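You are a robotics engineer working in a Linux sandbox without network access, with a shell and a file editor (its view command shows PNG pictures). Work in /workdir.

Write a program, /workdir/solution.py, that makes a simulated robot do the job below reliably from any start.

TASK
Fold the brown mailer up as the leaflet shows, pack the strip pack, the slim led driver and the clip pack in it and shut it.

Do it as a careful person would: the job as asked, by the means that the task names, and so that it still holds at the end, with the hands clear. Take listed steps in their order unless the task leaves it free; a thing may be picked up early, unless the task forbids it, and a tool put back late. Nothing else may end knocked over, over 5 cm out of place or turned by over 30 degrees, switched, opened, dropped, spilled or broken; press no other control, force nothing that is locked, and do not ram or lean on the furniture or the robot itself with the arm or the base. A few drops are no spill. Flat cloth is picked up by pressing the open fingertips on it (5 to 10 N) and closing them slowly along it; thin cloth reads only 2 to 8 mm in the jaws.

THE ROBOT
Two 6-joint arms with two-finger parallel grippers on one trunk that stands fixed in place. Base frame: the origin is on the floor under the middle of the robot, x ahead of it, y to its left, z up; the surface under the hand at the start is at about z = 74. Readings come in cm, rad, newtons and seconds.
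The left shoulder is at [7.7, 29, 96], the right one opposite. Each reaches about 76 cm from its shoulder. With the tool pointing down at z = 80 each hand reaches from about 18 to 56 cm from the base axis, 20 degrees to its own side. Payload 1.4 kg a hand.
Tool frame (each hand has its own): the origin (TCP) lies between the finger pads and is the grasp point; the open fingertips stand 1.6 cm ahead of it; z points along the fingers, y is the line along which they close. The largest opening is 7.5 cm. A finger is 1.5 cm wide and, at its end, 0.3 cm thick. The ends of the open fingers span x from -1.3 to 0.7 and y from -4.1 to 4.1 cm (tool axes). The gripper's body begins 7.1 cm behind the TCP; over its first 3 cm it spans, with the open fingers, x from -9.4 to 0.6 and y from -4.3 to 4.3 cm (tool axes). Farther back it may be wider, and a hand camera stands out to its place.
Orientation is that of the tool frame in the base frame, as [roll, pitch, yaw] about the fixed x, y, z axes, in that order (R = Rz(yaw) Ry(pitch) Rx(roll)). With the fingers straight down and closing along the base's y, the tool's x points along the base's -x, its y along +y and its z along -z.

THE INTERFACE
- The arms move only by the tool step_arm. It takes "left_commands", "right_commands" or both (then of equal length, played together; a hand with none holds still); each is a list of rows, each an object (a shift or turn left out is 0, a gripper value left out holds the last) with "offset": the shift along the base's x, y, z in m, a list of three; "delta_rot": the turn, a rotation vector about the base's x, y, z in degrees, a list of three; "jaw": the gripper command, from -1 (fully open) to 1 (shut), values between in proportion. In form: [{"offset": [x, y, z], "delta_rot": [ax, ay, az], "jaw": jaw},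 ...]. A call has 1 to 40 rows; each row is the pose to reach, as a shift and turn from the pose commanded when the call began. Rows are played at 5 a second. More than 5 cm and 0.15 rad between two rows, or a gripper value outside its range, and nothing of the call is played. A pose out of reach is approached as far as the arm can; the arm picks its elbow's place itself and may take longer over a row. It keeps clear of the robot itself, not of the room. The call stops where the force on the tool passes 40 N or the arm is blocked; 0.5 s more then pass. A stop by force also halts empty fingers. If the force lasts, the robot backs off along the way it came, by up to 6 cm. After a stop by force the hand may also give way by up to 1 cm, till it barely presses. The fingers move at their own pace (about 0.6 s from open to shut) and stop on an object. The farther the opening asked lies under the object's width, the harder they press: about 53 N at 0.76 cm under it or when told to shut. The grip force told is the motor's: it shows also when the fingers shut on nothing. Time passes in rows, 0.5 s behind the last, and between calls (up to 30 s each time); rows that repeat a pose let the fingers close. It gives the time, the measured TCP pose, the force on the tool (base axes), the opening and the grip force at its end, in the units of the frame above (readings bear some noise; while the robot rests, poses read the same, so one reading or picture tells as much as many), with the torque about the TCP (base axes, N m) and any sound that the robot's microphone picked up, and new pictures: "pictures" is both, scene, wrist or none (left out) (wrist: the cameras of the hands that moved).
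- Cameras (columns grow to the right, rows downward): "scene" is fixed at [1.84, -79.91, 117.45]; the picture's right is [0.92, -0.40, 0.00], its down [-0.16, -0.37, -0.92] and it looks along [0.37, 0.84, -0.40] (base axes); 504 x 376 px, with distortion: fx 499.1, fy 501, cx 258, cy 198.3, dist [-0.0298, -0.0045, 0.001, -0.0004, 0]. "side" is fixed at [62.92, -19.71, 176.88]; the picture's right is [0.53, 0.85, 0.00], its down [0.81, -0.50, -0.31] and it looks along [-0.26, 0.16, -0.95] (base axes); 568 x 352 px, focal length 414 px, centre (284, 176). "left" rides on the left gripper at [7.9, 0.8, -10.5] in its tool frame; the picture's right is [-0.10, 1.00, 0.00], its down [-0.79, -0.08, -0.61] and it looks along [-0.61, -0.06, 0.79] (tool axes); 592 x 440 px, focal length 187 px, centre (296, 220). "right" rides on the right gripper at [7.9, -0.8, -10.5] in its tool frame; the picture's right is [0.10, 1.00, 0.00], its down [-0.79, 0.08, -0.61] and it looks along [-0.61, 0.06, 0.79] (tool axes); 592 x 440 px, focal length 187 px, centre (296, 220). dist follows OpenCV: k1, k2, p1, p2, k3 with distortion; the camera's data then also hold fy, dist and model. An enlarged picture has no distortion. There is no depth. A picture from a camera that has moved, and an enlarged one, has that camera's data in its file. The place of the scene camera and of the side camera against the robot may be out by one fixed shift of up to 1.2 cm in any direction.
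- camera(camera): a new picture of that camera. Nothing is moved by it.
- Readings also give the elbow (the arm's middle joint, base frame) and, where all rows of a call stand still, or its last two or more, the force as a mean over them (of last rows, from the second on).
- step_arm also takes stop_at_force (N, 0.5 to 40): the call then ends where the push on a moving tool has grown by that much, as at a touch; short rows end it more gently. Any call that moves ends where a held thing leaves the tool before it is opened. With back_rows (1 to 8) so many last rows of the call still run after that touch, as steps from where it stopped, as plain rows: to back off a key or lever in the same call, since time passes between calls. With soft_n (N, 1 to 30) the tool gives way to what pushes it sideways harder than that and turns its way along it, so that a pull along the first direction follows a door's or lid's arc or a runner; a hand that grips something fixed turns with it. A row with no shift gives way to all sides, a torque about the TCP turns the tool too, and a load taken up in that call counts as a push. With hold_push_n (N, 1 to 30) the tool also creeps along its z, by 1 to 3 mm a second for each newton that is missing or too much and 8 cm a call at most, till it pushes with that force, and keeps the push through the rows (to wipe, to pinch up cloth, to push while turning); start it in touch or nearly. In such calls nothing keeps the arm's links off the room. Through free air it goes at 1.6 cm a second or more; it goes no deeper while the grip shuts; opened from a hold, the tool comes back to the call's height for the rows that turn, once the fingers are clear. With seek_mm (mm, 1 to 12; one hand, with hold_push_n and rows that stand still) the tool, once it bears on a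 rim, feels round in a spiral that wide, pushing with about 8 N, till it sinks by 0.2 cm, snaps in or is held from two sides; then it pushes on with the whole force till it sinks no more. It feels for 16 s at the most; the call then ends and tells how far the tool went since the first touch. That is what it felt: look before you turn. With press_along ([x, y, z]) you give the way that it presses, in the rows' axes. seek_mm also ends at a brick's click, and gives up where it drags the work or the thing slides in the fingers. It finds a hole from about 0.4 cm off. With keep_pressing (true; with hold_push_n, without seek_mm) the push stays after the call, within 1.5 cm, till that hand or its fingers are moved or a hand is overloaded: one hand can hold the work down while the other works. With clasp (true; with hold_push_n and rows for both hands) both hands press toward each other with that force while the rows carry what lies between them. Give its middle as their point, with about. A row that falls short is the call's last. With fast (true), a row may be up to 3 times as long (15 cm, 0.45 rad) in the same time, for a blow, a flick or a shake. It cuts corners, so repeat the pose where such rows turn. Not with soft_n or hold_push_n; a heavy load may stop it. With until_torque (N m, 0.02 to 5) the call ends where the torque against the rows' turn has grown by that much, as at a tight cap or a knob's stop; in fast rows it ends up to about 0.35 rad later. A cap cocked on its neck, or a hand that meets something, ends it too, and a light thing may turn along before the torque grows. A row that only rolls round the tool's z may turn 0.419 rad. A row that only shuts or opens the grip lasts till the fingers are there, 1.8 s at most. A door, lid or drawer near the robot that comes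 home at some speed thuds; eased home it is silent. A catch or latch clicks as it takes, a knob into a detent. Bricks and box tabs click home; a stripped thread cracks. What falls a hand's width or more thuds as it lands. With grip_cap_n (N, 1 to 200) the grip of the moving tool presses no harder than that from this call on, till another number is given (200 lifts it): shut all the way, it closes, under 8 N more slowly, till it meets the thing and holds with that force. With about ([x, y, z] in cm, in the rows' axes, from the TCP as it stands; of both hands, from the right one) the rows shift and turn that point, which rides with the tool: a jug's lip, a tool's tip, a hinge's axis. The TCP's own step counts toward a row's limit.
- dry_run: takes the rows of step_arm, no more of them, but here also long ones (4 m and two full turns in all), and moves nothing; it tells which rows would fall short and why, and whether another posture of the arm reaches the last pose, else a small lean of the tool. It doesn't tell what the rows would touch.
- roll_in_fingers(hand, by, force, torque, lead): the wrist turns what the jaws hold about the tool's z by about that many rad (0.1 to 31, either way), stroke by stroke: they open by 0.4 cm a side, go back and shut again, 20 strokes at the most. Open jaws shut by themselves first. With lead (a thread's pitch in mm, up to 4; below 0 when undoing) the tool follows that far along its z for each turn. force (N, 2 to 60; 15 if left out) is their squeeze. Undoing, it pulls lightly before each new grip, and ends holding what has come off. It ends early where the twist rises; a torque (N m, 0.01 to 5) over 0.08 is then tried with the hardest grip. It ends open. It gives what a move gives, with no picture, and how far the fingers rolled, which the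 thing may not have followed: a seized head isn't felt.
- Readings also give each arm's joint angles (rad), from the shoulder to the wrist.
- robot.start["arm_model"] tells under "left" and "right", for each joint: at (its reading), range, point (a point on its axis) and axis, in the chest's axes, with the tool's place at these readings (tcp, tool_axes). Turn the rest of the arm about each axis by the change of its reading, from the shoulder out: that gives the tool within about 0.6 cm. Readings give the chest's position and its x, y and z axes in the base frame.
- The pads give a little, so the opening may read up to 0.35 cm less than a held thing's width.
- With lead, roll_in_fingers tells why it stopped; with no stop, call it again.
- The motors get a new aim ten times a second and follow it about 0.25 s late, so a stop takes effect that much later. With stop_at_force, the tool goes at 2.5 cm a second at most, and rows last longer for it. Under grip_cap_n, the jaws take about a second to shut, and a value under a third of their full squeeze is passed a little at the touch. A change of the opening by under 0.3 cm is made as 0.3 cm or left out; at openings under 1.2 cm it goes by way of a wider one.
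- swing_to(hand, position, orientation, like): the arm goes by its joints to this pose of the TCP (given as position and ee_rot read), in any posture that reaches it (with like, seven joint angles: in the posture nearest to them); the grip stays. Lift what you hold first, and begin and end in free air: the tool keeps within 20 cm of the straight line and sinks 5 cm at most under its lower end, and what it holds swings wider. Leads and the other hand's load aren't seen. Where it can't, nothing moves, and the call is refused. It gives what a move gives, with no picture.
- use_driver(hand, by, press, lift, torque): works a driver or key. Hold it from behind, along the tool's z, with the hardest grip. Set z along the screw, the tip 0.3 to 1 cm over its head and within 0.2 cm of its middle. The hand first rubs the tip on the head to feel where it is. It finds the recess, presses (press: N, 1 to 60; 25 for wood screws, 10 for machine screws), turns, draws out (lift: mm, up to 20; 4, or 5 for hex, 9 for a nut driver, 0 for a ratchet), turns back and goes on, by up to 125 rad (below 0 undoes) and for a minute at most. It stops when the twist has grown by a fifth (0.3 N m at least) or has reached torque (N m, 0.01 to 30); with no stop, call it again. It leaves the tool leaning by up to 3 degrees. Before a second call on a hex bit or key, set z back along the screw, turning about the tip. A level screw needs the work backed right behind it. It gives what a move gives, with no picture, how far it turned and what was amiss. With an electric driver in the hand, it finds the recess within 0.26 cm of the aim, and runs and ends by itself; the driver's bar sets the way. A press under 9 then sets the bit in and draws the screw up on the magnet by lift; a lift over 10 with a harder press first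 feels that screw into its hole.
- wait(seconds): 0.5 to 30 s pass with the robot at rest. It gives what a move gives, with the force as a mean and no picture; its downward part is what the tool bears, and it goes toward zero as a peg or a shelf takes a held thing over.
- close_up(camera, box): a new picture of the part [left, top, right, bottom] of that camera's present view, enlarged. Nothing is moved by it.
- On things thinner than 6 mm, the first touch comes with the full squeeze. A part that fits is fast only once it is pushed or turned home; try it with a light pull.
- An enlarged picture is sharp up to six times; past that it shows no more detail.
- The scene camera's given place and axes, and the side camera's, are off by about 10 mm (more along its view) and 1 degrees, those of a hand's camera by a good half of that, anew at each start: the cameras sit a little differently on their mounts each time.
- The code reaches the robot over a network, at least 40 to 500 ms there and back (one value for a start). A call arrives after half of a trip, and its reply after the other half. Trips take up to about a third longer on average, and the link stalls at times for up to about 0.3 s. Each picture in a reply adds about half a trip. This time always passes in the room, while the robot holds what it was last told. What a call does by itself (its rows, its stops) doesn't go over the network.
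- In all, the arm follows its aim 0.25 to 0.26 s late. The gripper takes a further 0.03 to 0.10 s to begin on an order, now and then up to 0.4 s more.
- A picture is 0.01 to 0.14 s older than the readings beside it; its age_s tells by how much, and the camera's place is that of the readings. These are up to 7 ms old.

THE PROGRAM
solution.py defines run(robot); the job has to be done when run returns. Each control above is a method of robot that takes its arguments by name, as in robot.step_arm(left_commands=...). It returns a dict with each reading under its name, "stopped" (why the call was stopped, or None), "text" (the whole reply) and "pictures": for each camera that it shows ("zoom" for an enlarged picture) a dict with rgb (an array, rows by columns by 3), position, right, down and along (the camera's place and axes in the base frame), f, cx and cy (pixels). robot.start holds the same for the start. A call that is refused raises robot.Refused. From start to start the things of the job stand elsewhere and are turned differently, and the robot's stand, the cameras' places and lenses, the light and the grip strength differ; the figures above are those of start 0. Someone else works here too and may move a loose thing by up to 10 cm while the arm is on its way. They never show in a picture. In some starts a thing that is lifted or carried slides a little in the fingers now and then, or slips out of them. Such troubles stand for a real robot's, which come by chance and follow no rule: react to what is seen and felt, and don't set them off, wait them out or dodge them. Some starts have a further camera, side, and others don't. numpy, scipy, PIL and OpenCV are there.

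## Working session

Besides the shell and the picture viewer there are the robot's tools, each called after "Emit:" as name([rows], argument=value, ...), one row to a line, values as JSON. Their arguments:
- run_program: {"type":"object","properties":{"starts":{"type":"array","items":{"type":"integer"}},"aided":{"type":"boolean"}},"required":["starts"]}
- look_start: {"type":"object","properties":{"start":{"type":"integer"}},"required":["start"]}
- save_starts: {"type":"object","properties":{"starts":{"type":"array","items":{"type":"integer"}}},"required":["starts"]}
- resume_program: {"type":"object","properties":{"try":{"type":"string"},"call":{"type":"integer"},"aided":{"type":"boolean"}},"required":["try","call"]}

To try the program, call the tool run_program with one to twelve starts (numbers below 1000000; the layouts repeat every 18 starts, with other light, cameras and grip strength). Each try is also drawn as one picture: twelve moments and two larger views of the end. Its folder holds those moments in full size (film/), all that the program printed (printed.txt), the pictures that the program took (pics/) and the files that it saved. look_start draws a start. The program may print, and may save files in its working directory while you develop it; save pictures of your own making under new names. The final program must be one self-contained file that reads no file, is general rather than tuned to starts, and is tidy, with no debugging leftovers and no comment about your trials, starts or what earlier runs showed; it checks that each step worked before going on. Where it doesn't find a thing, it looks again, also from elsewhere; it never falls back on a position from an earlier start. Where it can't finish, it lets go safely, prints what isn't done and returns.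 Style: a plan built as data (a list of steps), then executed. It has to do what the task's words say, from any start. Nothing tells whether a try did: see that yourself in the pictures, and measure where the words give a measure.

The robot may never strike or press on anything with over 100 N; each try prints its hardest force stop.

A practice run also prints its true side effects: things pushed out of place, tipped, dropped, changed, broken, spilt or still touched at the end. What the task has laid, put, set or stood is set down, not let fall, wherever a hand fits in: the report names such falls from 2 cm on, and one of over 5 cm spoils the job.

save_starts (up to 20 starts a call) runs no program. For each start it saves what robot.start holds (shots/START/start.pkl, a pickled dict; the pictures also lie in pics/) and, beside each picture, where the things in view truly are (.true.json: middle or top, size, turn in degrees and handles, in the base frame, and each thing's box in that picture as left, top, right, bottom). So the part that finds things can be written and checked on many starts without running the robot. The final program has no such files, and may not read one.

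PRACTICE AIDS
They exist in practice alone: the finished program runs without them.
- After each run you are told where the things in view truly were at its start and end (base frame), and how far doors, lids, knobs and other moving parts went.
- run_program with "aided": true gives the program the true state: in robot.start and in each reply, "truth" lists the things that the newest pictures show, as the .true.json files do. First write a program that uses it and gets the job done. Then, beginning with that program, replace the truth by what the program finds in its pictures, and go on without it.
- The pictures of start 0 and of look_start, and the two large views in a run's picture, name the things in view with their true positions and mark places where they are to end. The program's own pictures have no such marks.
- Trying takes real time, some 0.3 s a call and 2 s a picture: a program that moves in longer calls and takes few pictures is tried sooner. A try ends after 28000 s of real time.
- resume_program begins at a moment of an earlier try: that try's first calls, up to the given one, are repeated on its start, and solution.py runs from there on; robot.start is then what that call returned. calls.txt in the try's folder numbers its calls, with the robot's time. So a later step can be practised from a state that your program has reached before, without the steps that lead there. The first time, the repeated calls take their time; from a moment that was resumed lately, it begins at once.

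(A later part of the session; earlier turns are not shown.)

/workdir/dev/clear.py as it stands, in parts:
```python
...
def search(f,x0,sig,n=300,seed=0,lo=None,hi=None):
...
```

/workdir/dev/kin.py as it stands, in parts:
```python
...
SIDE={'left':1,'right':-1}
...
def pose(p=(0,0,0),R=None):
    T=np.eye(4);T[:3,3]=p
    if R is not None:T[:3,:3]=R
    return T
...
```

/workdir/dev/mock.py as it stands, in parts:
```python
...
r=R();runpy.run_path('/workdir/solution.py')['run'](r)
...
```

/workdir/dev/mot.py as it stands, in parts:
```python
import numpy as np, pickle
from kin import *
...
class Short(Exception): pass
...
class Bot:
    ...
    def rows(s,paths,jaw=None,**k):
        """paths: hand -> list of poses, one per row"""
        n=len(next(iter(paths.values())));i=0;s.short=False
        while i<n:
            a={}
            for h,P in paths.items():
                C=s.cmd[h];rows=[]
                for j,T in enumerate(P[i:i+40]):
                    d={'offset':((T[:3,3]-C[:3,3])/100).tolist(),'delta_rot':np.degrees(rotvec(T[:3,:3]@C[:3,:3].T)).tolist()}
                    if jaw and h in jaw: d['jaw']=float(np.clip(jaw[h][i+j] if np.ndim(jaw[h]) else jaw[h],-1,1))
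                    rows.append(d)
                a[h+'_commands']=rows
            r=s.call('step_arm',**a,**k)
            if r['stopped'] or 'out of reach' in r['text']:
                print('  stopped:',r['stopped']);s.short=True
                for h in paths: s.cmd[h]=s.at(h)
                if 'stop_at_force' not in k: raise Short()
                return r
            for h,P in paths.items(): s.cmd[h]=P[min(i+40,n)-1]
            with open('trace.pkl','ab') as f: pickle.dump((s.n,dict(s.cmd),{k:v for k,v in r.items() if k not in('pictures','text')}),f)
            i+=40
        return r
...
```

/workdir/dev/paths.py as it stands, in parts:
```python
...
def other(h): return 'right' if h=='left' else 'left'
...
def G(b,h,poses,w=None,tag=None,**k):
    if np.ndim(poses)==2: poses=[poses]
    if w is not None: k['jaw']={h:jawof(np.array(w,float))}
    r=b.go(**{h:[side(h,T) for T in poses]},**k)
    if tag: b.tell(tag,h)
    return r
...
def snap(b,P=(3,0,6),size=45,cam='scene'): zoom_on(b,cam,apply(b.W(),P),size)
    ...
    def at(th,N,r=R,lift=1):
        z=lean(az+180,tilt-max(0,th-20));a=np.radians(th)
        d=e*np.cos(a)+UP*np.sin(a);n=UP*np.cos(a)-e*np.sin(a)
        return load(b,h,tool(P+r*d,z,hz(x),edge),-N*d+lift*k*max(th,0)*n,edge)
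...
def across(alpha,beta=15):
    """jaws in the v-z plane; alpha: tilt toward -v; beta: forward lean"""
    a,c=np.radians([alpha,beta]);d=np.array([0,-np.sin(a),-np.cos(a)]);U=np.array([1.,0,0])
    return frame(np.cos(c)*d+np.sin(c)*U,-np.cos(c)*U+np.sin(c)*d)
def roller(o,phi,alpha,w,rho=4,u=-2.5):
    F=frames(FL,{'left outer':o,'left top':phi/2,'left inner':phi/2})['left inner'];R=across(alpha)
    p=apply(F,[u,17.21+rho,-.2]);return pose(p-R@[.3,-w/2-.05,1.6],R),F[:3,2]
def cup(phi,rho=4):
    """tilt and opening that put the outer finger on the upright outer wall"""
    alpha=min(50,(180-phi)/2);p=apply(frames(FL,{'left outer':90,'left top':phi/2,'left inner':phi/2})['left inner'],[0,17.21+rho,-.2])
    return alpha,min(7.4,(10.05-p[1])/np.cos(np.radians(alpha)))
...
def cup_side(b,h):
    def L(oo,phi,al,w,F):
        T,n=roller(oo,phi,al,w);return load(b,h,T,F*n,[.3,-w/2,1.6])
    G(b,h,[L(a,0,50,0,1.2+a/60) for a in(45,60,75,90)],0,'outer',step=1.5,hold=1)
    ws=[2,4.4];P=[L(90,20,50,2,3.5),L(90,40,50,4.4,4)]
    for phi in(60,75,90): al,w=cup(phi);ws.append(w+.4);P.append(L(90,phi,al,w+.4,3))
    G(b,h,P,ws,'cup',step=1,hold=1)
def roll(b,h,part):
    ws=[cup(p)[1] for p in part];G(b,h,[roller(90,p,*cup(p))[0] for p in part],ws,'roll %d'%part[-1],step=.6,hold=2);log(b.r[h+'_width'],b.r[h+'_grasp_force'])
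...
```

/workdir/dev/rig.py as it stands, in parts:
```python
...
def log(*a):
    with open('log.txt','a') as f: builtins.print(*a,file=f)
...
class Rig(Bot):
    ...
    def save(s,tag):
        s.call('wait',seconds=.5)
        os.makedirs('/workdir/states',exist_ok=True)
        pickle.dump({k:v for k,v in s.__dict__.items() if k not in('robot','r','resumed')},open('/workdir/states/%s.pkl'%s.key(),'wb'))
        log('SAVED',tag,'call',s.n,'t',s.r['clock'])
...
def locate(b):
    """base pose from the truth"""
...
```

Emit:
resume_program(try="044_start2", call=109, aided=true)

```text
start 2: the program ran to its end; ended at 284 s after 18 calls; force stops 0; side effects: mailer right back ear is still touched; mailer left side is still touched; mailer left inner is still touched; mailer left dust is still touched; picture: runs/046_start2/film.png
truly, at the start (base frame, cm): brown mailer middle [36.3, 6.1, 74.1], turned -97.0 degrees; strip pack middle [26.1, -25.4, 74.8], turned -113.0 degrees; brown mailer inside top [36.7, 6.0, 74.3], turned -97.0 degrees; slim led driver middle [41.6, 39.9, 74.9], turned -89.0 degrees; clip pack middle [58.9, 34.8, 74.8], turned 174.0 degrees; brown mailer right front ear middle [25.9, -4.9, 74.1], turned to -0.0 degrees (shut 90.0, open 0.0); blue plug middle [26.3, 65.8, 74.7], turned -90.0 degrees; brown mailer right outer wall middle [34.8, -7.0, 74.1], turned to -0.0 degrees (shut 90.0, open 0.0); brown mailer right wall top middle [34.4, -10.7, 74.1], turned to 0.0 degrees (shut 90.0, open 0.0); brown mailer right inner wall middle [33.9, -14.3, 74.1], turned to 0.0 degrees (shut 90.0, open 0.0); brown mailer front wall middle [27.2, 7.1, 74.1], turned to 0.0 degrees (shut 90.0, open 0.0); blue test lead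 middle [40.7, 65.7, 74.3]; brown mailer right back ear middle [44.0, -7.0, 74.1], turned to 0.0 degrees (shut 90.0, open 0.0); brown mailer back wall middle [45.5, 5.0, 74.1], turned to -0.0 degrees (shut 90.0, open 0.0); brown mailer left front ear middle [28.7, 19.2, 74.1], turned to -0.0 degrees (shut 90.0, open 0.0); brown mailer right lid wing middle [53.3, -7.2, 74.1], turned to 0.0 degrees (shut 90.0, open 0.0)
truly, at the end (base frame, cm): brown mailer middle [39.0, -0.4, 74.2], turned -89.0 degrees; strip pack middle [25.9, -26.6, 74.8], turned -119.0 degrees; brown mailer inside top [39.4, -0.4, 74.3], turned -89.0 degrees; slim led driver middle [41.6, 39.9, 74.9], turned -89.0 degrees; clip pack middle [58.9, 34.8, 74.8], turned 174.0 degrees; brown mailer right back ear middle [45.1, -12.5, 77.4], turned to -1.6 degrees (shut 90.0, open 0.0); brown mailer left front ear middle [35.3, 9.0, 77.7], turned to 89.3 degrees (shut 90.0, open 0.0); brown mailer left wall top middle [39.0, 9.2, 80.9], turned to 89.7 degrees (shut 90.0, open 0.0); brown mailer left outer wall middle [38.9, 9.5, 77.6], turned to 88.5 degrees (shut 90.0, open 0.0); brown mailer left inner wall middle [39.0, 6.9, 78.3], turned to 54.7 degrees (shut 90.0, open 0.0); brown mailer left back ear middle [42.2, 9.1, 77.4], turned to 89.4 degrees (shut 90.0, open 0.0); brown mailer right outer wall middle [39.2, -13.6, 74.2], turned to 0.5 degrees (shut 90.0, open 0.0); brown mailer right lid wing middle [45.2, -11.6, 86.6], turned to 0.0 degrees (shut 90.0, open 0.0); brown mailer right wall top middle [39.2, -17.3, 74.2], turned to 0.0 degrees (shut 90.0, open 0.0); brown mailer front wall middle [32.8, -0.5, 77.5], turned to 84.1 degrees (shut 90.0, open 0.0); brown mailer right inner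 wall middle [39.3, -21.0, 74.2], turned to -0.0 degrees (shut 90.0, open 0.0)
truly, parts that move: brown mailer right front ear turns from 90 (shut) to 0 (open) degrees: -0 at the start, -12.2 to -0 on the way, -12.2 at the end; brown mailer right outer wall turns from 90 (shut) to 0 (open) degrees: -0 at the start, -0 to 1.6 on the way, 0.5 at the end; brown mailer right wall top turns from 90 (shut) to 0 (open) degrees: 0 at the start, 0 to 0 on the way, 0 at the end; brown mailer right inner wall turns from 90 (shut) to 0 (open) degrees: 0 at the start, 0 to 0 on the way, -0 at the end; brown mailer front wall turns from 90 (shut) to 0 (open) degrees: 0 at the start, 0 to 91.5 on the way, 84.1 at the end; brown mailer right back ear turns from 90 (shut) to 0 (open) degrees: 0 at the start, -3.9 to 0.3 on the way, -1.6 at the end; brown mailer back wall turns from 90 (shut) to 0 (open) degrees: -0 at the start, -0 to 92.3 on the way, 90.2 at the end; brown mailer left front ear turns from 90 (shut) to 0 (open) degrees: -0 at the start, -0 to 98 on the way, 89.3 at the end
```

```bash
cd /workdir && ./L 330; ./P zoom 2 1
```

```text
/workdir/runs/046_start2/
state off by [0.0, 0.01, -0.01, -0.01, 0.0, 0.0, 0.0]
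resumed /workdir/states/245.8_47.21_19.99_88.39_33.0_-5.5_78.77.pkl
box at [39.2, -0.07] 0.6
under #112 t=251.2 left [-2.26, 22.41, 0.6] lag [0.24, 0.41, -0.3] F [1.6, 4.9, -1.5] box [-0.2, -0.8, 1.4] -1.0 10 {'Rfe': -12, 'front': 80, 'Louter': 2, 'Rbe': -3, 'back': 72, 'Lfe': 92}
outer #114 t=256.1 left [-2.46, 9.77, 11.68] lag [-0.07, -0.02, -0.15] F [1.7, 0.7, -0.1] box [0.1, -0.2, 0.1] -1.0 0 {'Linner': 6, 'Rfe': -12, 'front': 90, 'Ltop': 7, 'Lfe': 92, 'Louter': 85, 'Lbe': 88, 'Rbe': -3}
back #115 t=258.6 left [-2.37, 19.9, 5.6] lag [-0.08, 0.04, -0.05] F [-2.3, -0.6, 2.7] box [0.1, -0.2, 0.1] -1.0 0 {'Rfe': -12, 'front': 90, 'Louter': 40, 'Lfe': 92, 'Lbe': 88, 'Rbe': -3, 'back': 71}
box at [39.32, -0.34] -0.3
free #117 t=267.6 right [8.98, -16.51, 8.27] lag [0.03, -0.07, -0.06] F [-5.4, 1.3, 1.3] box [-0.0, 0.0, 0.1] 0.0 0 {'Rbe': -3, 'Louter': 39, 'Lfe': 92, 'Lbe': 88}
in #118 t=269.3 right [7.17, -11.69, 3.64] lag [0.02, -0.1, 0.02] F [-0.4, 0.4, 1.4] box [-0.0, 0.0, 0.1] 0.0 0 {'Rbe': -3, 'Louter': 39, 'Lfe': 92, 'back': 71, 'Lbe': 88}
up #120 t=272.4 right [5.85, -11.54, 3.61] lag [-0.09, 0.05, 0.27] F [4.0, -2.5, -1.1] box [-0.0, 0.2, 0.4] -1.0 2 {'Rbe': -4, 'Router': 2, 'Louter': 39, 'Lfe': 92, 'back': 90, 'Rfe': -12}
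box at [39.3, -0.1] -1.1
SAVED back held call 121 t 273.6
outer #122 t=276.7 left [-2.49, 9.81, 11.68] lag [-0.08, 0.02, -0.15] F [-2.4, 0.8, -1.1] box [-0.7, -0.4, 0.4] 4.0 2 {'Linner': 2, 'Ltop': 3, 'Router': 2, 'Louter': 85, 'Lfe': 92, 'Lbe': 89}
cup #123 t=279.6 left [-1.86, 7.87, 5.26] lag [0.6, -0.52, 0.84] F [-1.8, 0.6, 3.8] box [-0.5, -0.5, 0.2] 3.0 0 {'Ltop': 69, 'Louter': 90, 'Lfe': 92, 'Linner': 11, 'Lbe': 90, 'Lwing': -2}
roll 120 #124 t=281.6 left [-2.09, 7.34, 4.64] lag [0.19, -0.6, 0.54] F [-1.5, 1.4, 3.1] box [-0.4, -0.5, 0.1] 3.0 0 {'Ltop': 82, 'Louter': 90, 'Linner': 25, 'Lfe': 98, 'Lbe': 90, 'front': 84, 'Lwing': -2}
5.02 0.2
  note #125: ['stopped in row 5 (left hand): the held thing left the tool; the commanded pose is now the measured one']
  stopped: stopped in row 5 (left hand): the held thing left the tool; the commanded pose is now the measured one
ABORT
at #125 t=283.5 left [-1.97, 8.06, 3.69] lag [0.0, 0.0, 0.0] F [-1.2, 0.2, 1.2] right [6.11, -11.79, 3.65] lag [-0.03, -0.04, 0.31] F [-0.5, -1.7, 2.0] box [-0.3, -0.3, 0.2] 2.0 0 {'Rbe': -2, 'Lfe': 89, 'Ltop': 90, 'Louter': 88, 'Linner': 55, 'Lbe': 89, 'front': 84}
['171_zoom.png']
```

```bash
cd /workdir && python3 - <<'E'
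s=open('/workdir/dev/mot.py').read()
s=s.replace("""            if r['stopped'] or 'out of reach' in r['text']:
""","""            if r['stopped'] and 'left the tool' in r['stopped'] and not getattr(s,'carrying',False):
                for h in paths: s.cmd[h]=s.at(h)
                i+=max(0,int(re.search(r'row (\\d+)',r['stopped']).group(1))-1);s.slips=getattr(s,'slips',0)+1
                if s.slips>20: raise Short()
                continue
            if r['stopped'] or 'out of reach' in r['text']:
""").replace("import numpy as np, pickle","import numpy as np, pickle, re")
open('/workdir/dev/mot.py','w').write(s)
E
cat > solution.py <<'E'
import sys;sys.path.insert(0,'/workdir/dev')
from paths import *
@guarded
def run(b):
    h='left';o=other(h);s=SIDE[h]
    cup_side(b,h)
    for part in((105,120),(135,150),(160,170),(180,)): roll(b,h,part)
    T=roller(90,180,*cup(180))[0]
    G(b,h,T,0,'squeeze',hold=3);log(b.r[h+'_width'],b.r[h+'_grasp_force'])
    G(b,h,T,4,'open',hold=4);snap(b,(0,6,4));b.save('left side')
E
python3 dev/mock.py 273.6
```

```text
mock time 16 []
```

Emit:
resume_program(try="046_start2", call=121, aided=true)

```text
start 2: the program ran to its end; ended at 293 s after 11 calls; force stops 0; side effects: mailer right back ear is still touched; mailer left inner is still touched; mailer flap is still touched; picture: runs/047_start2/film.png
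truly, at the start (base frame, cm): brown mailer middle [36.3, 6.1, 74.1], turned -97.0 degrees; strip pack middle [26.1, -25.4, 74.8], turned -113.0 degrees; brown mailer inside top [36.7, 6.0, 74.3], turned -97.0 degrees; slim led driver middle [41.6, 39.9, 74.9], turned -89.0 degrees; clip pack middle [58.9, 34.8, 74.8], turned 174.0 degrees; brown mailer right front ear middle [25.9, -4.9, 74.1], turned to -0.0 degrees (shut 90.0, open 0.0); blue plug middle [26.3, 65.8, 74.7], turned -90.0 degrees; brown mailer right outer wall middle [34.8, -7.0, 74.1], turned to -0.0 degrees (shut 90.0, open 0.0); brown mailer right wall top middle [34.4, -10.7, 74.1], turned to 0.0 degrees (shut 90.0, open 0.0); brown mailer right inner wall middle [33.9, -14.3, 74.1], turned to 0.0 degrees (shut 90.0, open 0.0); brown mailer front wall middle [27.2, 7.1, 74.1], turned to 0.0 degrees (shut 90.0, open 0.0); blue test lead middle [40.7, 65.7, 74.3]; brown mailer right back ear middle [44.0, -7.0, 74.1], turned to 0.0 degrees (shut 90.0, open 0.0); brown mailer back wall middle [45.5, 5.0, 74.1], turned to -0.0 degrees (shut 90.0, open 0.0); brown mailer left front ear middle [28.7, 19.2, 74.1], turned to -0.0 degrees (shut 90.0, open 0.0); brown mailer right lid wing middle [53.3, -7.2, 74.1], turned to 0.0 degrees (shut 90.0, open 0.0)
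truly, at the end (base frame, cm): brown mailer middle [39.1, -0.5, 74.2], turned -89.0 degrees; strip pack middle [25.9, -26.6, 74.8], turned -119.0 degrees; brown mailer inside top [39.5, -0.5, 74.3], turned -89.0 degrees; slim led driver middle [41.6, 39.9, 74.9], turned -89.0 degrees; clip pack middle [58.9, 34.8, 74.8], turned 174.0 degrees; brown mailer right back ear middle [45.2, -12.5, 77.4], turned to -1.4 degrees (shut 90.0, open 0.0); brown mailer left front ear middle [35.4, 9.0, 77.6], turned to 89.2 degrees (shut 90.0, open 0.0); brown mailer left outer wall middle [39.0, 9.4, 77.5], turned to 88.3 degrees (shut 90.0, open 0.0); brown mailer left inner wall middle [39.0, 7.0, 78.2], turned to 66.4 degrees (shut 90.0, open 0.0); brown mailer left wall top middle [39.0, 9.2, 80.9], turned to 81.9 degrees (shut 90.0, open 0.0); brown mailer left back ear middle [42.2, 9.1, 77.4], turned to 89.4 degrees (shut 90.0, open 0.0); brown mailer right outer wall middle [39.3, -13.7, 74.2], turned to 0.4 degrees (shut 90.0, open 0.0); brown mailer right lid wing middle [45.6, -11.6, 86.6], turned to 0.0 degrees (shut 90.0, open 0.0); brown mailer right wall top middle [39.3, -17.4, 74.2], turned to 0.0 degrees (shut 90.0, open 0.0); brown mailer front wall middle [32.8, -0.6, 77.5], turned to 83.8 degrees (shut 90.0, open 0.0); brown mailer right inner wall middle [39.4, -21.0, 74.2], turned to -0.0 degrees (shut 90.0, open 0.0)
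truly, parts that move: brown mailer right front ear turns from 90 (shut) to 0 (open) degrees: -0 at the start, -12.2 to -0 on the way, -12.2 at the end; brown mailer right outer wall turns from 90 (shut) to 0 (open) degrees: -0 at the start, -0 to 1.6 on the way, 0.4 at the end; brown mailer right wall top turns from 90 (shut) to 0 (open) degrees: 0 at the start, 0 to 0 on the way, 0 at the end; brown mailer right inner wall turns from 90 (shut) to 0 (open) degrees: 0 at the start, 0 to 0 on the way, -0 at the end; brown mailer front wall turns from 90 (shut) to 0 (open) degrees: 0 at the start, 0 to 91.5 on the way, 83.8 at the end; brown mailer right back ear turns from 90 (shut) to 0 (open) degrees: 0 at the start, -3.9 to 0 on the way, -1.4 at the end; brown mailer back wall turns from 90 (shut) to 0 (open) degrees: -0 at the start, -0 to 92.3 on the way, 90.2 at the end; brown mailer left front ear turns from 90 (shut) to 0 (open) degrees: -0 at the start, -0 to 94.1 on the way, 89.2 at the end
```

```bash
cd /workdir && ./L 330; ./P zoom 2 1
```

```text
/workdir/runs/047_start2/
state off by [0.0, -0.01, 0.0, 0.01, -0.04, 0.0, 0.02]
resumed /workdir/states/273.6_36.06_21.11_81.01_44.97_-13.12_78.92.pkl
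outer #122 t=276.7 left [-2.54, 9.9, 11.67] lag [-0.13, 0.11, -0.15] F [1.0, 0.5, -1.9] box [-0.4, -0.2, 0.4] 2.0 2 {'Linner': 3, 'Ltop': 3, 'Router': 2, 'Lfe': 92, 'Louter': 86, 'Lbe': 89}
cup #123 t=279.7 left [-1.87, 7.9, 5.21] lag [0.59, -0.49, 0.79] F [-0.0, 0.1, 3.8] box [-0.3, -0.3, 0.2] 2.0 0 {'Ltop': 69, 'Louter': 90, 'Lfe': 92, 'Linner': 12, 'Lbe': 90, 'Lwing': -2}
roll 120 #124 t=281.6 left [-2.07, 7.39, 4.49] lag [0.21, -0.56, 0.38] F [0.1, 0.1, 0.5] box [-0.3, -0.4, 0.1] 2.0 0 {'Ltop': 88, 'Lfe': 94, 'Louter': 90, 'Linner': 22, 'Lbe': 90, 'front': 84, 'Lwing': -2}
5.02 0.6
  note #125: ['stopped in row 5 (left hand): the held thing left the tool; the commanded pose is now the measured one']
roll 150 #126 t=284.7 left [-2.08, 8.18, 3.58] lag [0.21, -0.42, 0.31] F [1.2, -0.7, 2.8] box [-0.2, -0.4, 0.2] 2.0 0 {'Rbe': -2, 'Lfe': 89, 'Ltop': 92, 'Louter': 89, 'Linner': 55, 'Lbe': 90, 'front': 84}
3.01 0.7
roll 170 #127 t=286.7 left [-2.18, 8.58, 3.35] lag [0.11, -0.63, 0.39] F [-0.8, 0.8, 10.3] box [-0.3, -0.4, 0.1] 2.0 0 {'Lfe': 89, 'Louter': 89, 'Linner': 73, 'Ltop': 91, 'Lbe': 90, 'front': 84}
1.86 7.0
roll 180 #128 t=288.1 left [-2.25, 8.55, 3.35] lag [0.04, -1.01, 0.47] F [-2.0, 5.4, 12.3] box [-0.3, -0.4, 0.1] 2.0 0 {'Lfe': 89, 'Linner': 74, 'Louter': 89, 'Ltop': 90, 'Lbe': 90, 'front': 84}
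1.74 57.9
squeeze #129 t=289.6 left [-2.25, 8.55, 3.35] lag [0.04, -1.0, 0.47] F [-1.9, 5.0, 12.4] box [-0.3, -0.4, 0.1] 2.0 0 {'Lfe': 89, 'Linner': 76, 'Louter': 89, 'Ltop': 89, 'Lbe': 90, 'front': 84}
1.74 58.1
  note #130: ["left hand out of reach, approached as far as the arm can: row 1 (row 1: the arm can't take that pose from this posture; short by 0.0 cm and 0.087 rad)"]
  stopped: None
ABORT
at #130 t=292.0 left [-2.23, 8.44, 3.53] lag [0.0, 0.0, 0.0] F [0.3, 0.3, 0.4] right [6.19, -11.8, 3.66] lag [0.05, -0.06, 0.33] F [0.5, -0.6, 1.0] box [-0.2, -0.4, 0.2] 2.0 0 {'Lfe': 89, 'Louter': 88, 'Linner': 66, 'Ltop': 82, 'Lbe': 89, 'front': 84}
['177_zoom.png']
```

View /workdir/tmp/a.png

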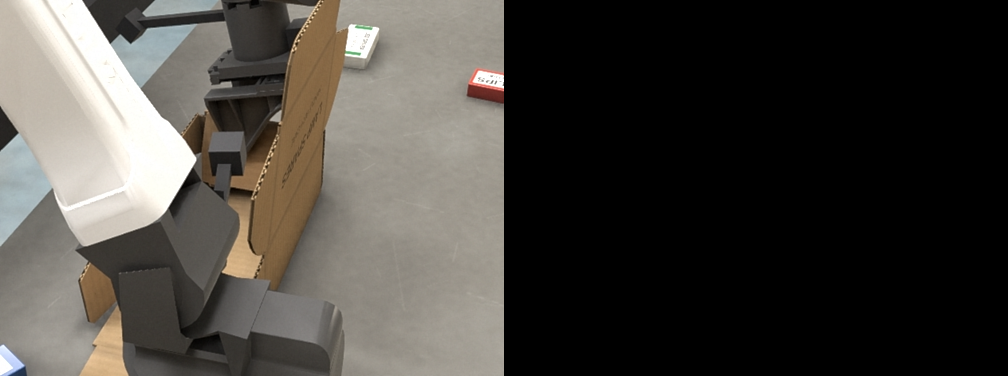

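```bash
cd /workdir && cat > solution.py <<'E'
import sys;sys.path.insert(0,'/workdir/dev')
from paths import *
@guarded
def run(b):
    h='left';o=other(h);s=SIDE[h]
    cup_side(b,h);locate(b)
    roll(b,h,(105,120,135))
    def S(alpha,w,z):
        R=across(alpha);return pose(np.array([-2.5,10.02,z])-R@[.3,w/2,1.6],R)
    G(b,h,[S(15,4.6,1.6),S(8,4.2,1.0)],[4.6,4.2],'deep',step=.5,hold=2);log(b.r[h+'_width'],b.r[h+'_grasp_force'])
    for w in(3.2,2.5,1.8,1.0):
        G(b,h,S(2*(w-1),w,1.),w,'w %.1f'%w,step=.3,hold=3);log(b.r[h+'_width'],b.r[h+'_grasp_force'])
    G(b,h,S(0,1,1.),0,'squeeze',hold=3);log(b.r[h+'_width'],b.r[h+'_grasp_force'])
    G(b,h,S(0,1,1.),3,'open',hold=4);G(b,h,S(0,1,9.),3,'up');snap(b,(0,6,4));b.save('left side')
E
python3 dev/mock.py 273.6
```

```text
mock time 22 []
```

Emit:
resume_program(try="046_start2", call=121, aided=true)

```text
start 2: the program ran to its end; ended at 302 s after 16 calls; force stops 0; side effects: mailer right back ear is still touched; picture: runs/048_start2/film.png
truly, at the start (base frame, cm): brown mailer middle [36.3, 6.1, 74.1], turned -97.0 degrees; strip pack middle [26.1, -25.4, 74.8], turned -113.0 degrees; brown mailer inside top [36.7, 6.0, 74.3], turned -97.0 degrees; slim led driver middle [41.6, 39.9, 74.9], turned -89.0 degrees; clip pack middle [58.9, 34.8, 74.8], turned 174.0 degrees; brown mailer right front ear middle [25.9, -4.9, 74.1], turned to -0.0 degrees (shut 90.0, open 0.0); blue plug middle [26.3, 65.8, 74.7], turned -90.0 degrees; brown mailer right outer wall middle [34.8, -7.0, 74.1], turned to -0.0 degrees (shut 90.0, open 0.0); brown mailer right wall top middle [34.4, -10.7, 74.1], turned to 0.0 degrees (shut 90.0, open 0.0); brown mailer right inner wall middle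 [33.9, -14.3, 74.1], turned to 0.0 degrees (shut 90.0, open 0.0); brown mailer front wall middle [27.2, 7.1, 74.1], turned to 0.0 degrees (shut 90.0, open 0.0); blue test lead middle [40.7, 65.7, 74.3]; brown mailer right back ear middle [44.0, -7.0, 74.1], turned to 0.0 degrees (shut 90.0, open 0.0); brown mailer back wall middle [45.5, 5.0, 74.1], turned to -0.0 degrees (shut 90.0, open 0.0); brown mailer left front ear middle [28.7, 19.2, 74.1], turned to -0.0 degrees (shut 90.0, open 0.0); brown mailer right lid wing middle [53.3, -7.2, 74.1], turned to 0.0 degrees (shut 90.0, open 0.0)
truly, at the end (base frame, cm): brown mailer middle [39.2, -0.2, 74.3], turned -90.0 degrees; strip pack middle [25.9, -26.6, 74.8], turned -119.0 degrees; brown mailer inside top [39.6, -0.2, 74.4], turned -90.0 degrees; slim led driver middle [41.6, 39.9, 74.9], turned -89.0 degrees; clip pack middle [58.9, 34.8, 74.8], turned 174.0 degrees; brown mailer right back ear middle [45.2, -12.4, 77.5], turned to -1.9 degrees (shut 90.0, open 0.0); brown mailer left inner wall middle [39.1, 10.4, 81.1], turned to 62.2 degrees (shut 90.0, open 0.0); brown mailer left front ear middle [35.4, 9.4, 77.8], turned to 86.9 degrees (shut 90.0, open 0.0); brown mailer left wall top middle [39.1, 13.7, 79.9], turned to 50.9 degrees (shut 90.0, open 0.0); brown mailer right outer wall middle [39.2, -13.4, 74.2], turned to 0.8 degrees (shut 90.0, open 0.0); brown mailer right lid wing middle [45.2, -11.5, 86.7], turned to 0.0 degrees (shut 90.0, open 0.0); brown mailer left outer wall middle [39.1, 11.7, 77.0], turned to 51.2 degrees (shut 90.0, open 0.0); brown mailer right wall top middle [39.2, -17.1, 74.3], turned to 0.1 degrees (shut 90.0, open 0.0); brown mailer left back ear middle [42.4,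 9.4, 77.6], turned to 87.7 degrees (shut 90.0, open 0.0); brown mailer left lid wing middle [45.2, 10.9, 86.9], turned to -1.3 degrees (shut 90.0, open 0.0); brown mailer right inner wall middle [39.2, -20.7, 74.3], turned to 0.1 degrees (shut 90.0, open 0.0)
truly, parts that move: brown mailer right front ear turns from 90 (shut) to 0 (open) degrees: -0 at the start, -12.2 to -0 on the way, -12.2 at the end; brown mailer right outer wall turns from 90 (shut) to 0 (open) degrees: -0 at the start, -0 to 1.6 on the way, 0.8 at the end; brown mailer right wall top turns from 90 (shut) to 0 (open) degrees: 0 at the start, 0 to 0.1 on the way, 0.1 at the end; brown mailer right inner wall turns from 90 (shut) to 0 (open) degrees: 0 at the start, 0 to 0.1 on the way, 0.1 at the end; brown mailer front wall turns from 90 (shut) to 0 (open) degrees: 0 at the start, 0 to 84.8 on the way, 83.3 at the end; brown mailer right back ear turns from 90 (shut) to 0 (open) degrees: 0 at the start, -3.7 to 0.5 on the way, -1.9 at the end; brown mailer back wall turns from 90 (shut) to 0 (open) degrees: -0 at the start, -0 to 90.2 on the way, 90.2 at the end; brown mailer left front ear turns from 90 (shut) to 0 (open) degrees: -0 at the start, -0 to 93.2 on the way, 86.9 at the end
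```

```bash
cd /workdir && ./L 330; ./P zoom 2 1
```

```text
/workdir/runs/048_start2/
state off by [0.0, -0.01, 0.0, 0.01, -0.04, 0.0, 0.02]
resumed /workdir/states/273.6_36.06_21.11_81.01_44.97_-13.12_78.92.pkl
outer #122 t=276.7 left [-2.54, 9.9, 11.67] lag [-0.13, 0.11, -0.15] F [1.0, 0.5, -1.9] box [-0.4, -0.2, 0.4] 2.0 2 {'Linner': 3, 'Ltop': 3, 'Router': 2, 'Lfe': 92, 'Louter': 86, 'Lbe': 89}
cup #123 t=279.7 left [-1.87, 7.9, 5.21] lag [0.59, -0.49, 0.79] F [-0.0, 0.1, 3.8] box [-0.3, -0.3, 0.2] 2.0 0 {'Ltop': 69, 'Louter': 90, 'Lfe': 92, 'Linner': 12, 'Lbe': 90, 'Lwing': -2}
box at [39.0, -0.43] 1.1
roll 135 #124 t=282.2 left [-2.12, 7.87, 3.93] lag [0.16, -0.34, 0.28] F [-1.9, 1.7, 3.8] box [-0.1, -0.2, 0.1] 1.0 0 {'Lfe': 93, 'Ltop': 89, 'Louter': 90, 'Linner': 40, 'Lbe': 90, 'front': 84}
3.97 0.9
deep #125 t=284.6 left [-2.04, 7.72, 1.57] lag [0.25, -0.23, 0.22] F [-2.6, 2.4, 3.5] box [-0.1, -0.2, 0.1] 1.0 0 {'Lfe': 91, 'Linner': 57, 'Louter': 89, 'Ltop': 92, 'Lbe': 90, 'front': 85}
4.03 1.1
w 3.2 #126 t=286.3 left [-2.06, 8.1, 1.35] lag [0.22, -0.33, 0.17] F [-1.6, 2.0, 2.4] box [-0.1, -0.2, 0.1] 1.0 0 {'Lfe': 90, 'Linner': 64, 'Louter': 89, 'Ltop': 93, 'Lbe': 90, 'front': 85}
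3.22 0.8
w 2.5 #127 t=288.0 left [-2.16, 8.41, 1.32] lag [0.12, -0.37, 0.2] F [1.0, 1.1, 5.2] box [-0.1, -0.2, 0.1] 2.0 0 {'Lfe': 90, 'Linner': 73, 'Louter': 89, 'Ltop': 91, 'Lbe': 90, 'front': 84}
2.45 14.0
  note #128: ['stopped in row 3 (left hand): the held thing left the tool; the commanded pose is now the measured one']
w 1.8 #129 t=290.9 left [-2.13, 8.86, 1.26] lag [0.16, -0.27, 0.18] F [-2.5, 2.3, 4.7] box [-0.1, -0.3, 0.1] 2.0 0 {'Lfe': 90, 'Louter': 89, 'Linner': 98, 'Ltop': 74, 'Lbe': 90, 'front': 83}
1.64 11.3
  note #130: ['stopped in row 4 (left hand): the held thing left the tool; the commanded pose is now the measured one']
w 1.0 #131 t=294.3 left [-2.19, 9.37, 1.12] lag [0.1, -0.15, 0.07] F [1.2, -1.4, 0.5] box [0.1, -0.1, 0.1] -0.0 0 {'Lfe': 90, 'Louter': 90, 'Linner': 109, 'Ltop': 69, 'Lbe': 90, 'front': 83}
1.05 4.7
squeeze #132 t=296.0 left [-2.22, 9.43, 1.15] lag [0.07, -0.09, 0.09] F [-1.4, 0.8, 0.1] box [0.1, -0.1, 0.2] -0.0 0 {'Lfe': 90, 'Louter': 90, 'Linner': 111, 'Ltop': 69, 'Lbe': 90, 'front': 83}
0.84 42.4
open #133 t=298.0 left [-2.11, 9.3, 1.12] lag [0.18, -0.22, 0.07] F [-0.5, 0.2, 1.0] box [0.2, 0.0, 0.2] -0.0 0 {'Lfe': 89, 'Rbe': -2, 'Louter': 89, 'Linner': 98, 'Ltop': 70, 'Lbe': 90, 'front': 83}
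up #134 t=299.5 left [-2.25, 9.52, 8.9] lag [0.04, 0.0, -0.16] F [0.1, -0.1, -2.7] box [0.2, 0.2, 0.3] -1.0 1 {'Rbe': -2, 'Linner': 62, 'Lfe': 87, 'Ltop': 51, 'Louter': 51, 'Lbe': 88}
SAVED left side call 137 t 301.5
['182_zoom.png']
```

```bash
cd /workdir
cat > solution.py <<'E'
import sys;sys.path.insert(0,'/workdir/dev')
from paths import *
@guarded
def run(b):
    h='left';o=other(h);s=SIDE[h]
    cup_side(b,h);locate(b)
    roll(b,h,(105,120,135))
    def S(alpha,w,z,beta=42,u=2):
        R=across(alpha,beta);return pose(np.array([u,9.95,z])-R@[.3,w/2,1.6],R)
    G(b,h,[S(15,4.6,2.4,28,0),S(8,4.2,2.0)],[4.6,4.0],'deep',step=.5,hold=2);log(b.r[h+'_width'],b.r[h+'_grasp_force'])
    G(b,h,[S(4,2.5,2),S(0,1.3,1.9)],[2.5,1.3],'near',step=.3,hold=3);log(b.r[h+'_width'],b.r[h+'_grasp_force'])
    G(b,h,S(0,1,1.9),0,'shut',hold=5,opts={'grip_cap_n':14});log(b.r[h+'_width'],b.r[h+'_grasp_force'])
    for z in(1.2,.6,0,-.5):
        G(b,h,S(0,1,z),0,'z %.1f'%z,step=.3,hold=2);log(b.r[h+'_width'],b.r[h+'_grasp_force'])
    snap(b,(0,6,4))
    G(b,h,S(0,1,1.),3,'open',hold=4,opts={'grip_cap_n':200});G(b,h,S(0,1,9.),3,'up');snap(b,(0,6,4));b.save('left side')
E
python3 dev/mock.py 273.6
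```

```text
mock time 25 []
```

Emit:
resume_program(try="046_start2", call=121, aided=true)

```text
start 2: the program ran to its end; ended at 299 s after 13 calls; force stops 1, the hardest at 40 N; side effects: mailer right back ear is still touched; mailer left side is still touched; mailer left inner is still touched; mailer left roll is still touched; picture: runs/049_start2/film.png
truly, at the start (base frame, cm): brown mailer middle [36.3, 6.1, 74.1], turned -97.0 degrees; strip pack middle [26.1, -25.4, 74.8], turned -113.0 degrees; brown mailer inside top [36.7, 6.0, 74.3], turned -97.0 degrees; slim led driver middle [41.6, 39.9, 74.9], turned -89.0 degrees; clip pack middle [58.9, 34.8, 74.8], turned 174.0 degrees; brown mailer right front ear middle [25.9, -4.9, 74.1], turned to -0.0 degrees (shut 90.0, open 0.0); blue plug middle [26.3, 65.8, 74.7], turned -90.0 degrees; brown mailer right outer wall middle [34.8, -7.0, 74.1], turned to -0.0 degrees (shut 90.0, open 0.0); brown mailer right wall top middle [34.4, -10.7, 74.1], turned to 0.0 degrees (shut 90.0, open 0.0); brown mailer right inner wall middle [33.9, -14.3, 74.1], turned to 0.0 degrees (shut 90.0, open 0.0); brown mailer front wall middle [27.2, 7.1, 74.1], turned to 0.0 degrees (shut 90.0, open 0.0); blue test lead middle [40.7, 65.7, 74.3]; brown mailer right back ear middle [44.0, -7.0, 74.1], turned to 0.0 degrees (shut 90.0, open 0.0); brown mailer back wall middle [45.5, 5.0, 74.1], turned to -0.0 degrees (shut 90.0, open 0.0); brown mailer left front ear middle [28.7, 19.2, 74.1], turned to -0.0 degrees (shut 90.0, open 0.0); brown mailer right lid wing middle [53.3, -7.2, 74.1], turned to 0.0 degrees (shut 90.0, open 0.0)
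truly, at the end (base frame, cm): brown mailer middle [41.0, -0.3, 74.2], turned -93.0 degrees; strip pack middle [25.9, -26.6, 74.8], turned -119.0 degrees; brown mailer inside top [41.4, -0.3, 74.3], turned -93.0 degrees; slim led driver middle [41.6, 39.9, 74.9], turned -89.0 degrees; clip pack middle [58.9, 34.8, 74.8], turned 174.0 degrees; brown mailer left outer wall middle [41.6, 9.5, 77.5], turned to 90.0 degrees (shut 90.0, open 0.0); brown mailer right back ear middle [46.3, -12.7, 77.4], turned to -3.4 degrees (shut 90.0, open 0.0); brown mailer left inner wall middle [41.5, 8.9, 77.8], turned to 110.1 degrees (shut 90.0, open 0.0); brown mailer left front ear middle [37.9, 9.4, 77.7], turned to 89.6 degrees (shut 90.0, open 0.0); brown mailer left back ear middle [44.8, 9.0, 77.3], turned to 89.6 degrees (shut 90.0, open 0.0); brown mailer left wall top middle [41.6, 9.2, 81.0], turned to 69.9 degrees (shut 90.0, open 0.0); brown mailer right outer wall middle [40.3, -13.5, 74.2], turned to 0.4 degrees (shut 90.0, open 0.0); brown mailer right lid wing middle [46.1, -11.8, 86.6], turned to 0.0 degrees (shut 90.0, open 0.0); brown mailer right wall top middle [40.0, -17.2, 74.2], turned to 0.0 degrees (shut 90.0, open 0.0); brown mailer right inner wall middle [39.8, -20.8, 74.2], turned to -0.0 degrees (shut 90.0, open 0.0); brown mailer front wall middle [34.7, 0.1, 77.4], turned to 83.3 degrees (shut 90.0, open 0.0)
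truly, parts that move: brown mailer right front ear turns from 90 (shut) to 0 (open) degrees: -0 at the start, -12.2 to -0 on the way, -12.2 at the end; brown mailer right outer wall turns from 90 (shut) to 0 (open) degrees: -0 at the start, -0 to 1.6 on the way, 0.4 at the end; brown mailer right wall top turns from 90 (shut) to 0 (open) degrees: 0 at the start, 0 to 0 on the way, 0 at the end; brown mailer right inner wall turns from 90 (shut) to 0 (open) degrees: 0 at the start, 0 to 0 on the way, -0 at the end; brown mailer front wall turns from 90 (shut) to 0 (open) degrees: 0 at the start, 0 to 84.7 on the way, 83.3 at the end; brown mailer right back ear turns from 90 (shut) to 0 (open) degrees: 0 at the start, -8.6 to 0 on the way, -3.4 at the end; brown mailer back wall turns from 90 (shut) to 0 (open) degrees: -0 at the start, -0 to 90.2 on the way, 90.2 at the end; brown mailer left front ear turns from 90 (shut) to 0 (open) degrees: -0 at the start, -0 to 93.7 on the way, 89.6 at the end
```

```bash
cd /workdir && ./L 330; ./P zoom 2 1
```

```text
/workdir/runs/049_start2/
state off by [0.0, -0.01, 0.0, 0.01, -0.04, 0.0, 0.02]
resumed /workdir/states/273.6_36.06_21.11_81.01_44.97_-13.12_78.92.pkl
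outer #122 t=276.7 left [-2.54, 9.9, 11.67] lag [-0.13, 0.11, -0.15] F [1.0, 0.5, -1.9] box [-0.4, -0.2, 0.4] 2.0 2 {'Linner': 3, 'Ltop': 3, 'Router': 2, 'Lfe': 92, 'Louter': 86, 'Lbe': 89}
cup #123 t=279.7 left [-1.87, 7.9, 5.21] lag [0.59, -0.49, 0.79] F [-0.0, 0.1, 3.8] box [-0.3, -0.3, 0.2] 2.0 0 {'Ltop': 69, 'Louter': 90, 'Lfe': 92, 'Linner': 12, 'Lbe': 90, 'Lwing': -2}
box at [39.0, -0.43] 1.1
roll 135 #124 t=282.2 left [-2.1, 7.86, 3.95] lag [0.18, -0.36, 0.3] F [-1.4, 1.8, 2.7] box [-0.1, -0.2, 0.1] 1.0 0 {'Lfe': 94, 'Ltop': 89, 'Louter': 90, 'Linner': 40, 'Lbe': 90, 'front': 84}
3.97 1.1
deep #125 t=285.7 left [2.02, 8.53, 2.27] lag [-0.15, 0.64, -0.16] F [-1.4, 2.7, 4.3] box [1.4, 0.6, 0.1] -7.0 0 {'Linner': 57, 'Rbe': -9, 'Louter': 90, 'Lfe': 93, 'Ltop': 92, 'Lbe': 90, 'front': 85}
3.88 1.4
  note #126: ['stopped in row 6 (left hand): the held thing left the tool; the commanded pose is now the measured one']
near #127 t=289.6 left [2.07, 9.66, 2.08] lag [-0.09, 0.36, 0.04] F [-1.1, 1.8, 3.4] box [1.8, 0.2, 0.2] -5.0 0 {'Louter': 90, 'Linner': 110, 'Rbe': -5, 'Lfe': 90, 'Ltop': 69, 'Lbe': 90, 'front': 83}
1.21 3.3
shut #128 t=291.6 left [2.13, 9.74, 2.08] lag [-0.03, 0.29, 0.03] F [0.4, 0.2, 3.0] box [1.9, 0.1, 0.2] -5.0 0 {'Louter': 90, 'Linner': 111, 'Rbe': -4, 'Lfe': 90, 'Ltop': 69, 'Lbe': 90, 'front': 83}
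0.99 10.6
z 1.2 #129 t=293.3 left [2.28, 9.78, 1.68] lag [0.11, 0.33, 0.33] F [-5.7, 3.9, 14.6] box [1.9, 0.1, 0.2] -4.0 0 {'Louter': 90, 'Linner': 111, 'Rbe': -4, 'Lfe': 90, 'Ltop': 69, 'Lbe': 90, 'front': 83}
0.99 10.4
z 0.6 #130 t=295.0 left [2.48, 9.74, 1.23] lag [0.32, 0.29, 0.49] F [-5.8, 4.3, 14.7] box [1.9, 0.1, 0.2] -4.0 0 {'Louter': 90, 'Linner': 111, 'Rbe': -4, 'Lfe': 90, 'Ltop': 69, 'Lbe': 90, 'front': 83}
0.99 10.5
z 0.0 #131 t=296.8 left [2.51, 9.73, 1.0] lag [0.34, 0.28, 0.85] F [-9.0, 6.2, 26.7] box [1.9, 0.1, 0.2] -4.0 0 {'Louter': 90, 'Rbe': -4, 'Linner': 111, 'Lfe': 90, 'Lbe': 90, 'Ltop': 69, 'front': 83}
0.99 10.4
  note #132: ['stopped in row 4 (left hand): the force on the tool passed its limit at 40 N (the readings are from after the stop); the commanded pose is now the measured one']
  stopped: stopped in row 4 (left hand): the force on the tool passed its limit at 40 N (the readings are from after the stop); the commanded pose is now the measured one
ABORT
at #132 t=298.1 left [2.66, 9.79, 1.1] lag [0.0, 0.0, 0.0] F [-13.3, 7.4, 36.4] right [7.1, -11.91, 3.67] lag [1.13, -0.26, 0.33] F [0.8, -1.5, -1.3] box [2.0, 0.1, 0.2] -4.0 0 {'Louter': 90, 'Rbe': -4, 'Linner': 110, 'Lfe': 90, 'Lbe': 90, 'Ltop': 70, 'front': 83}
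['180_zoom.png']
```

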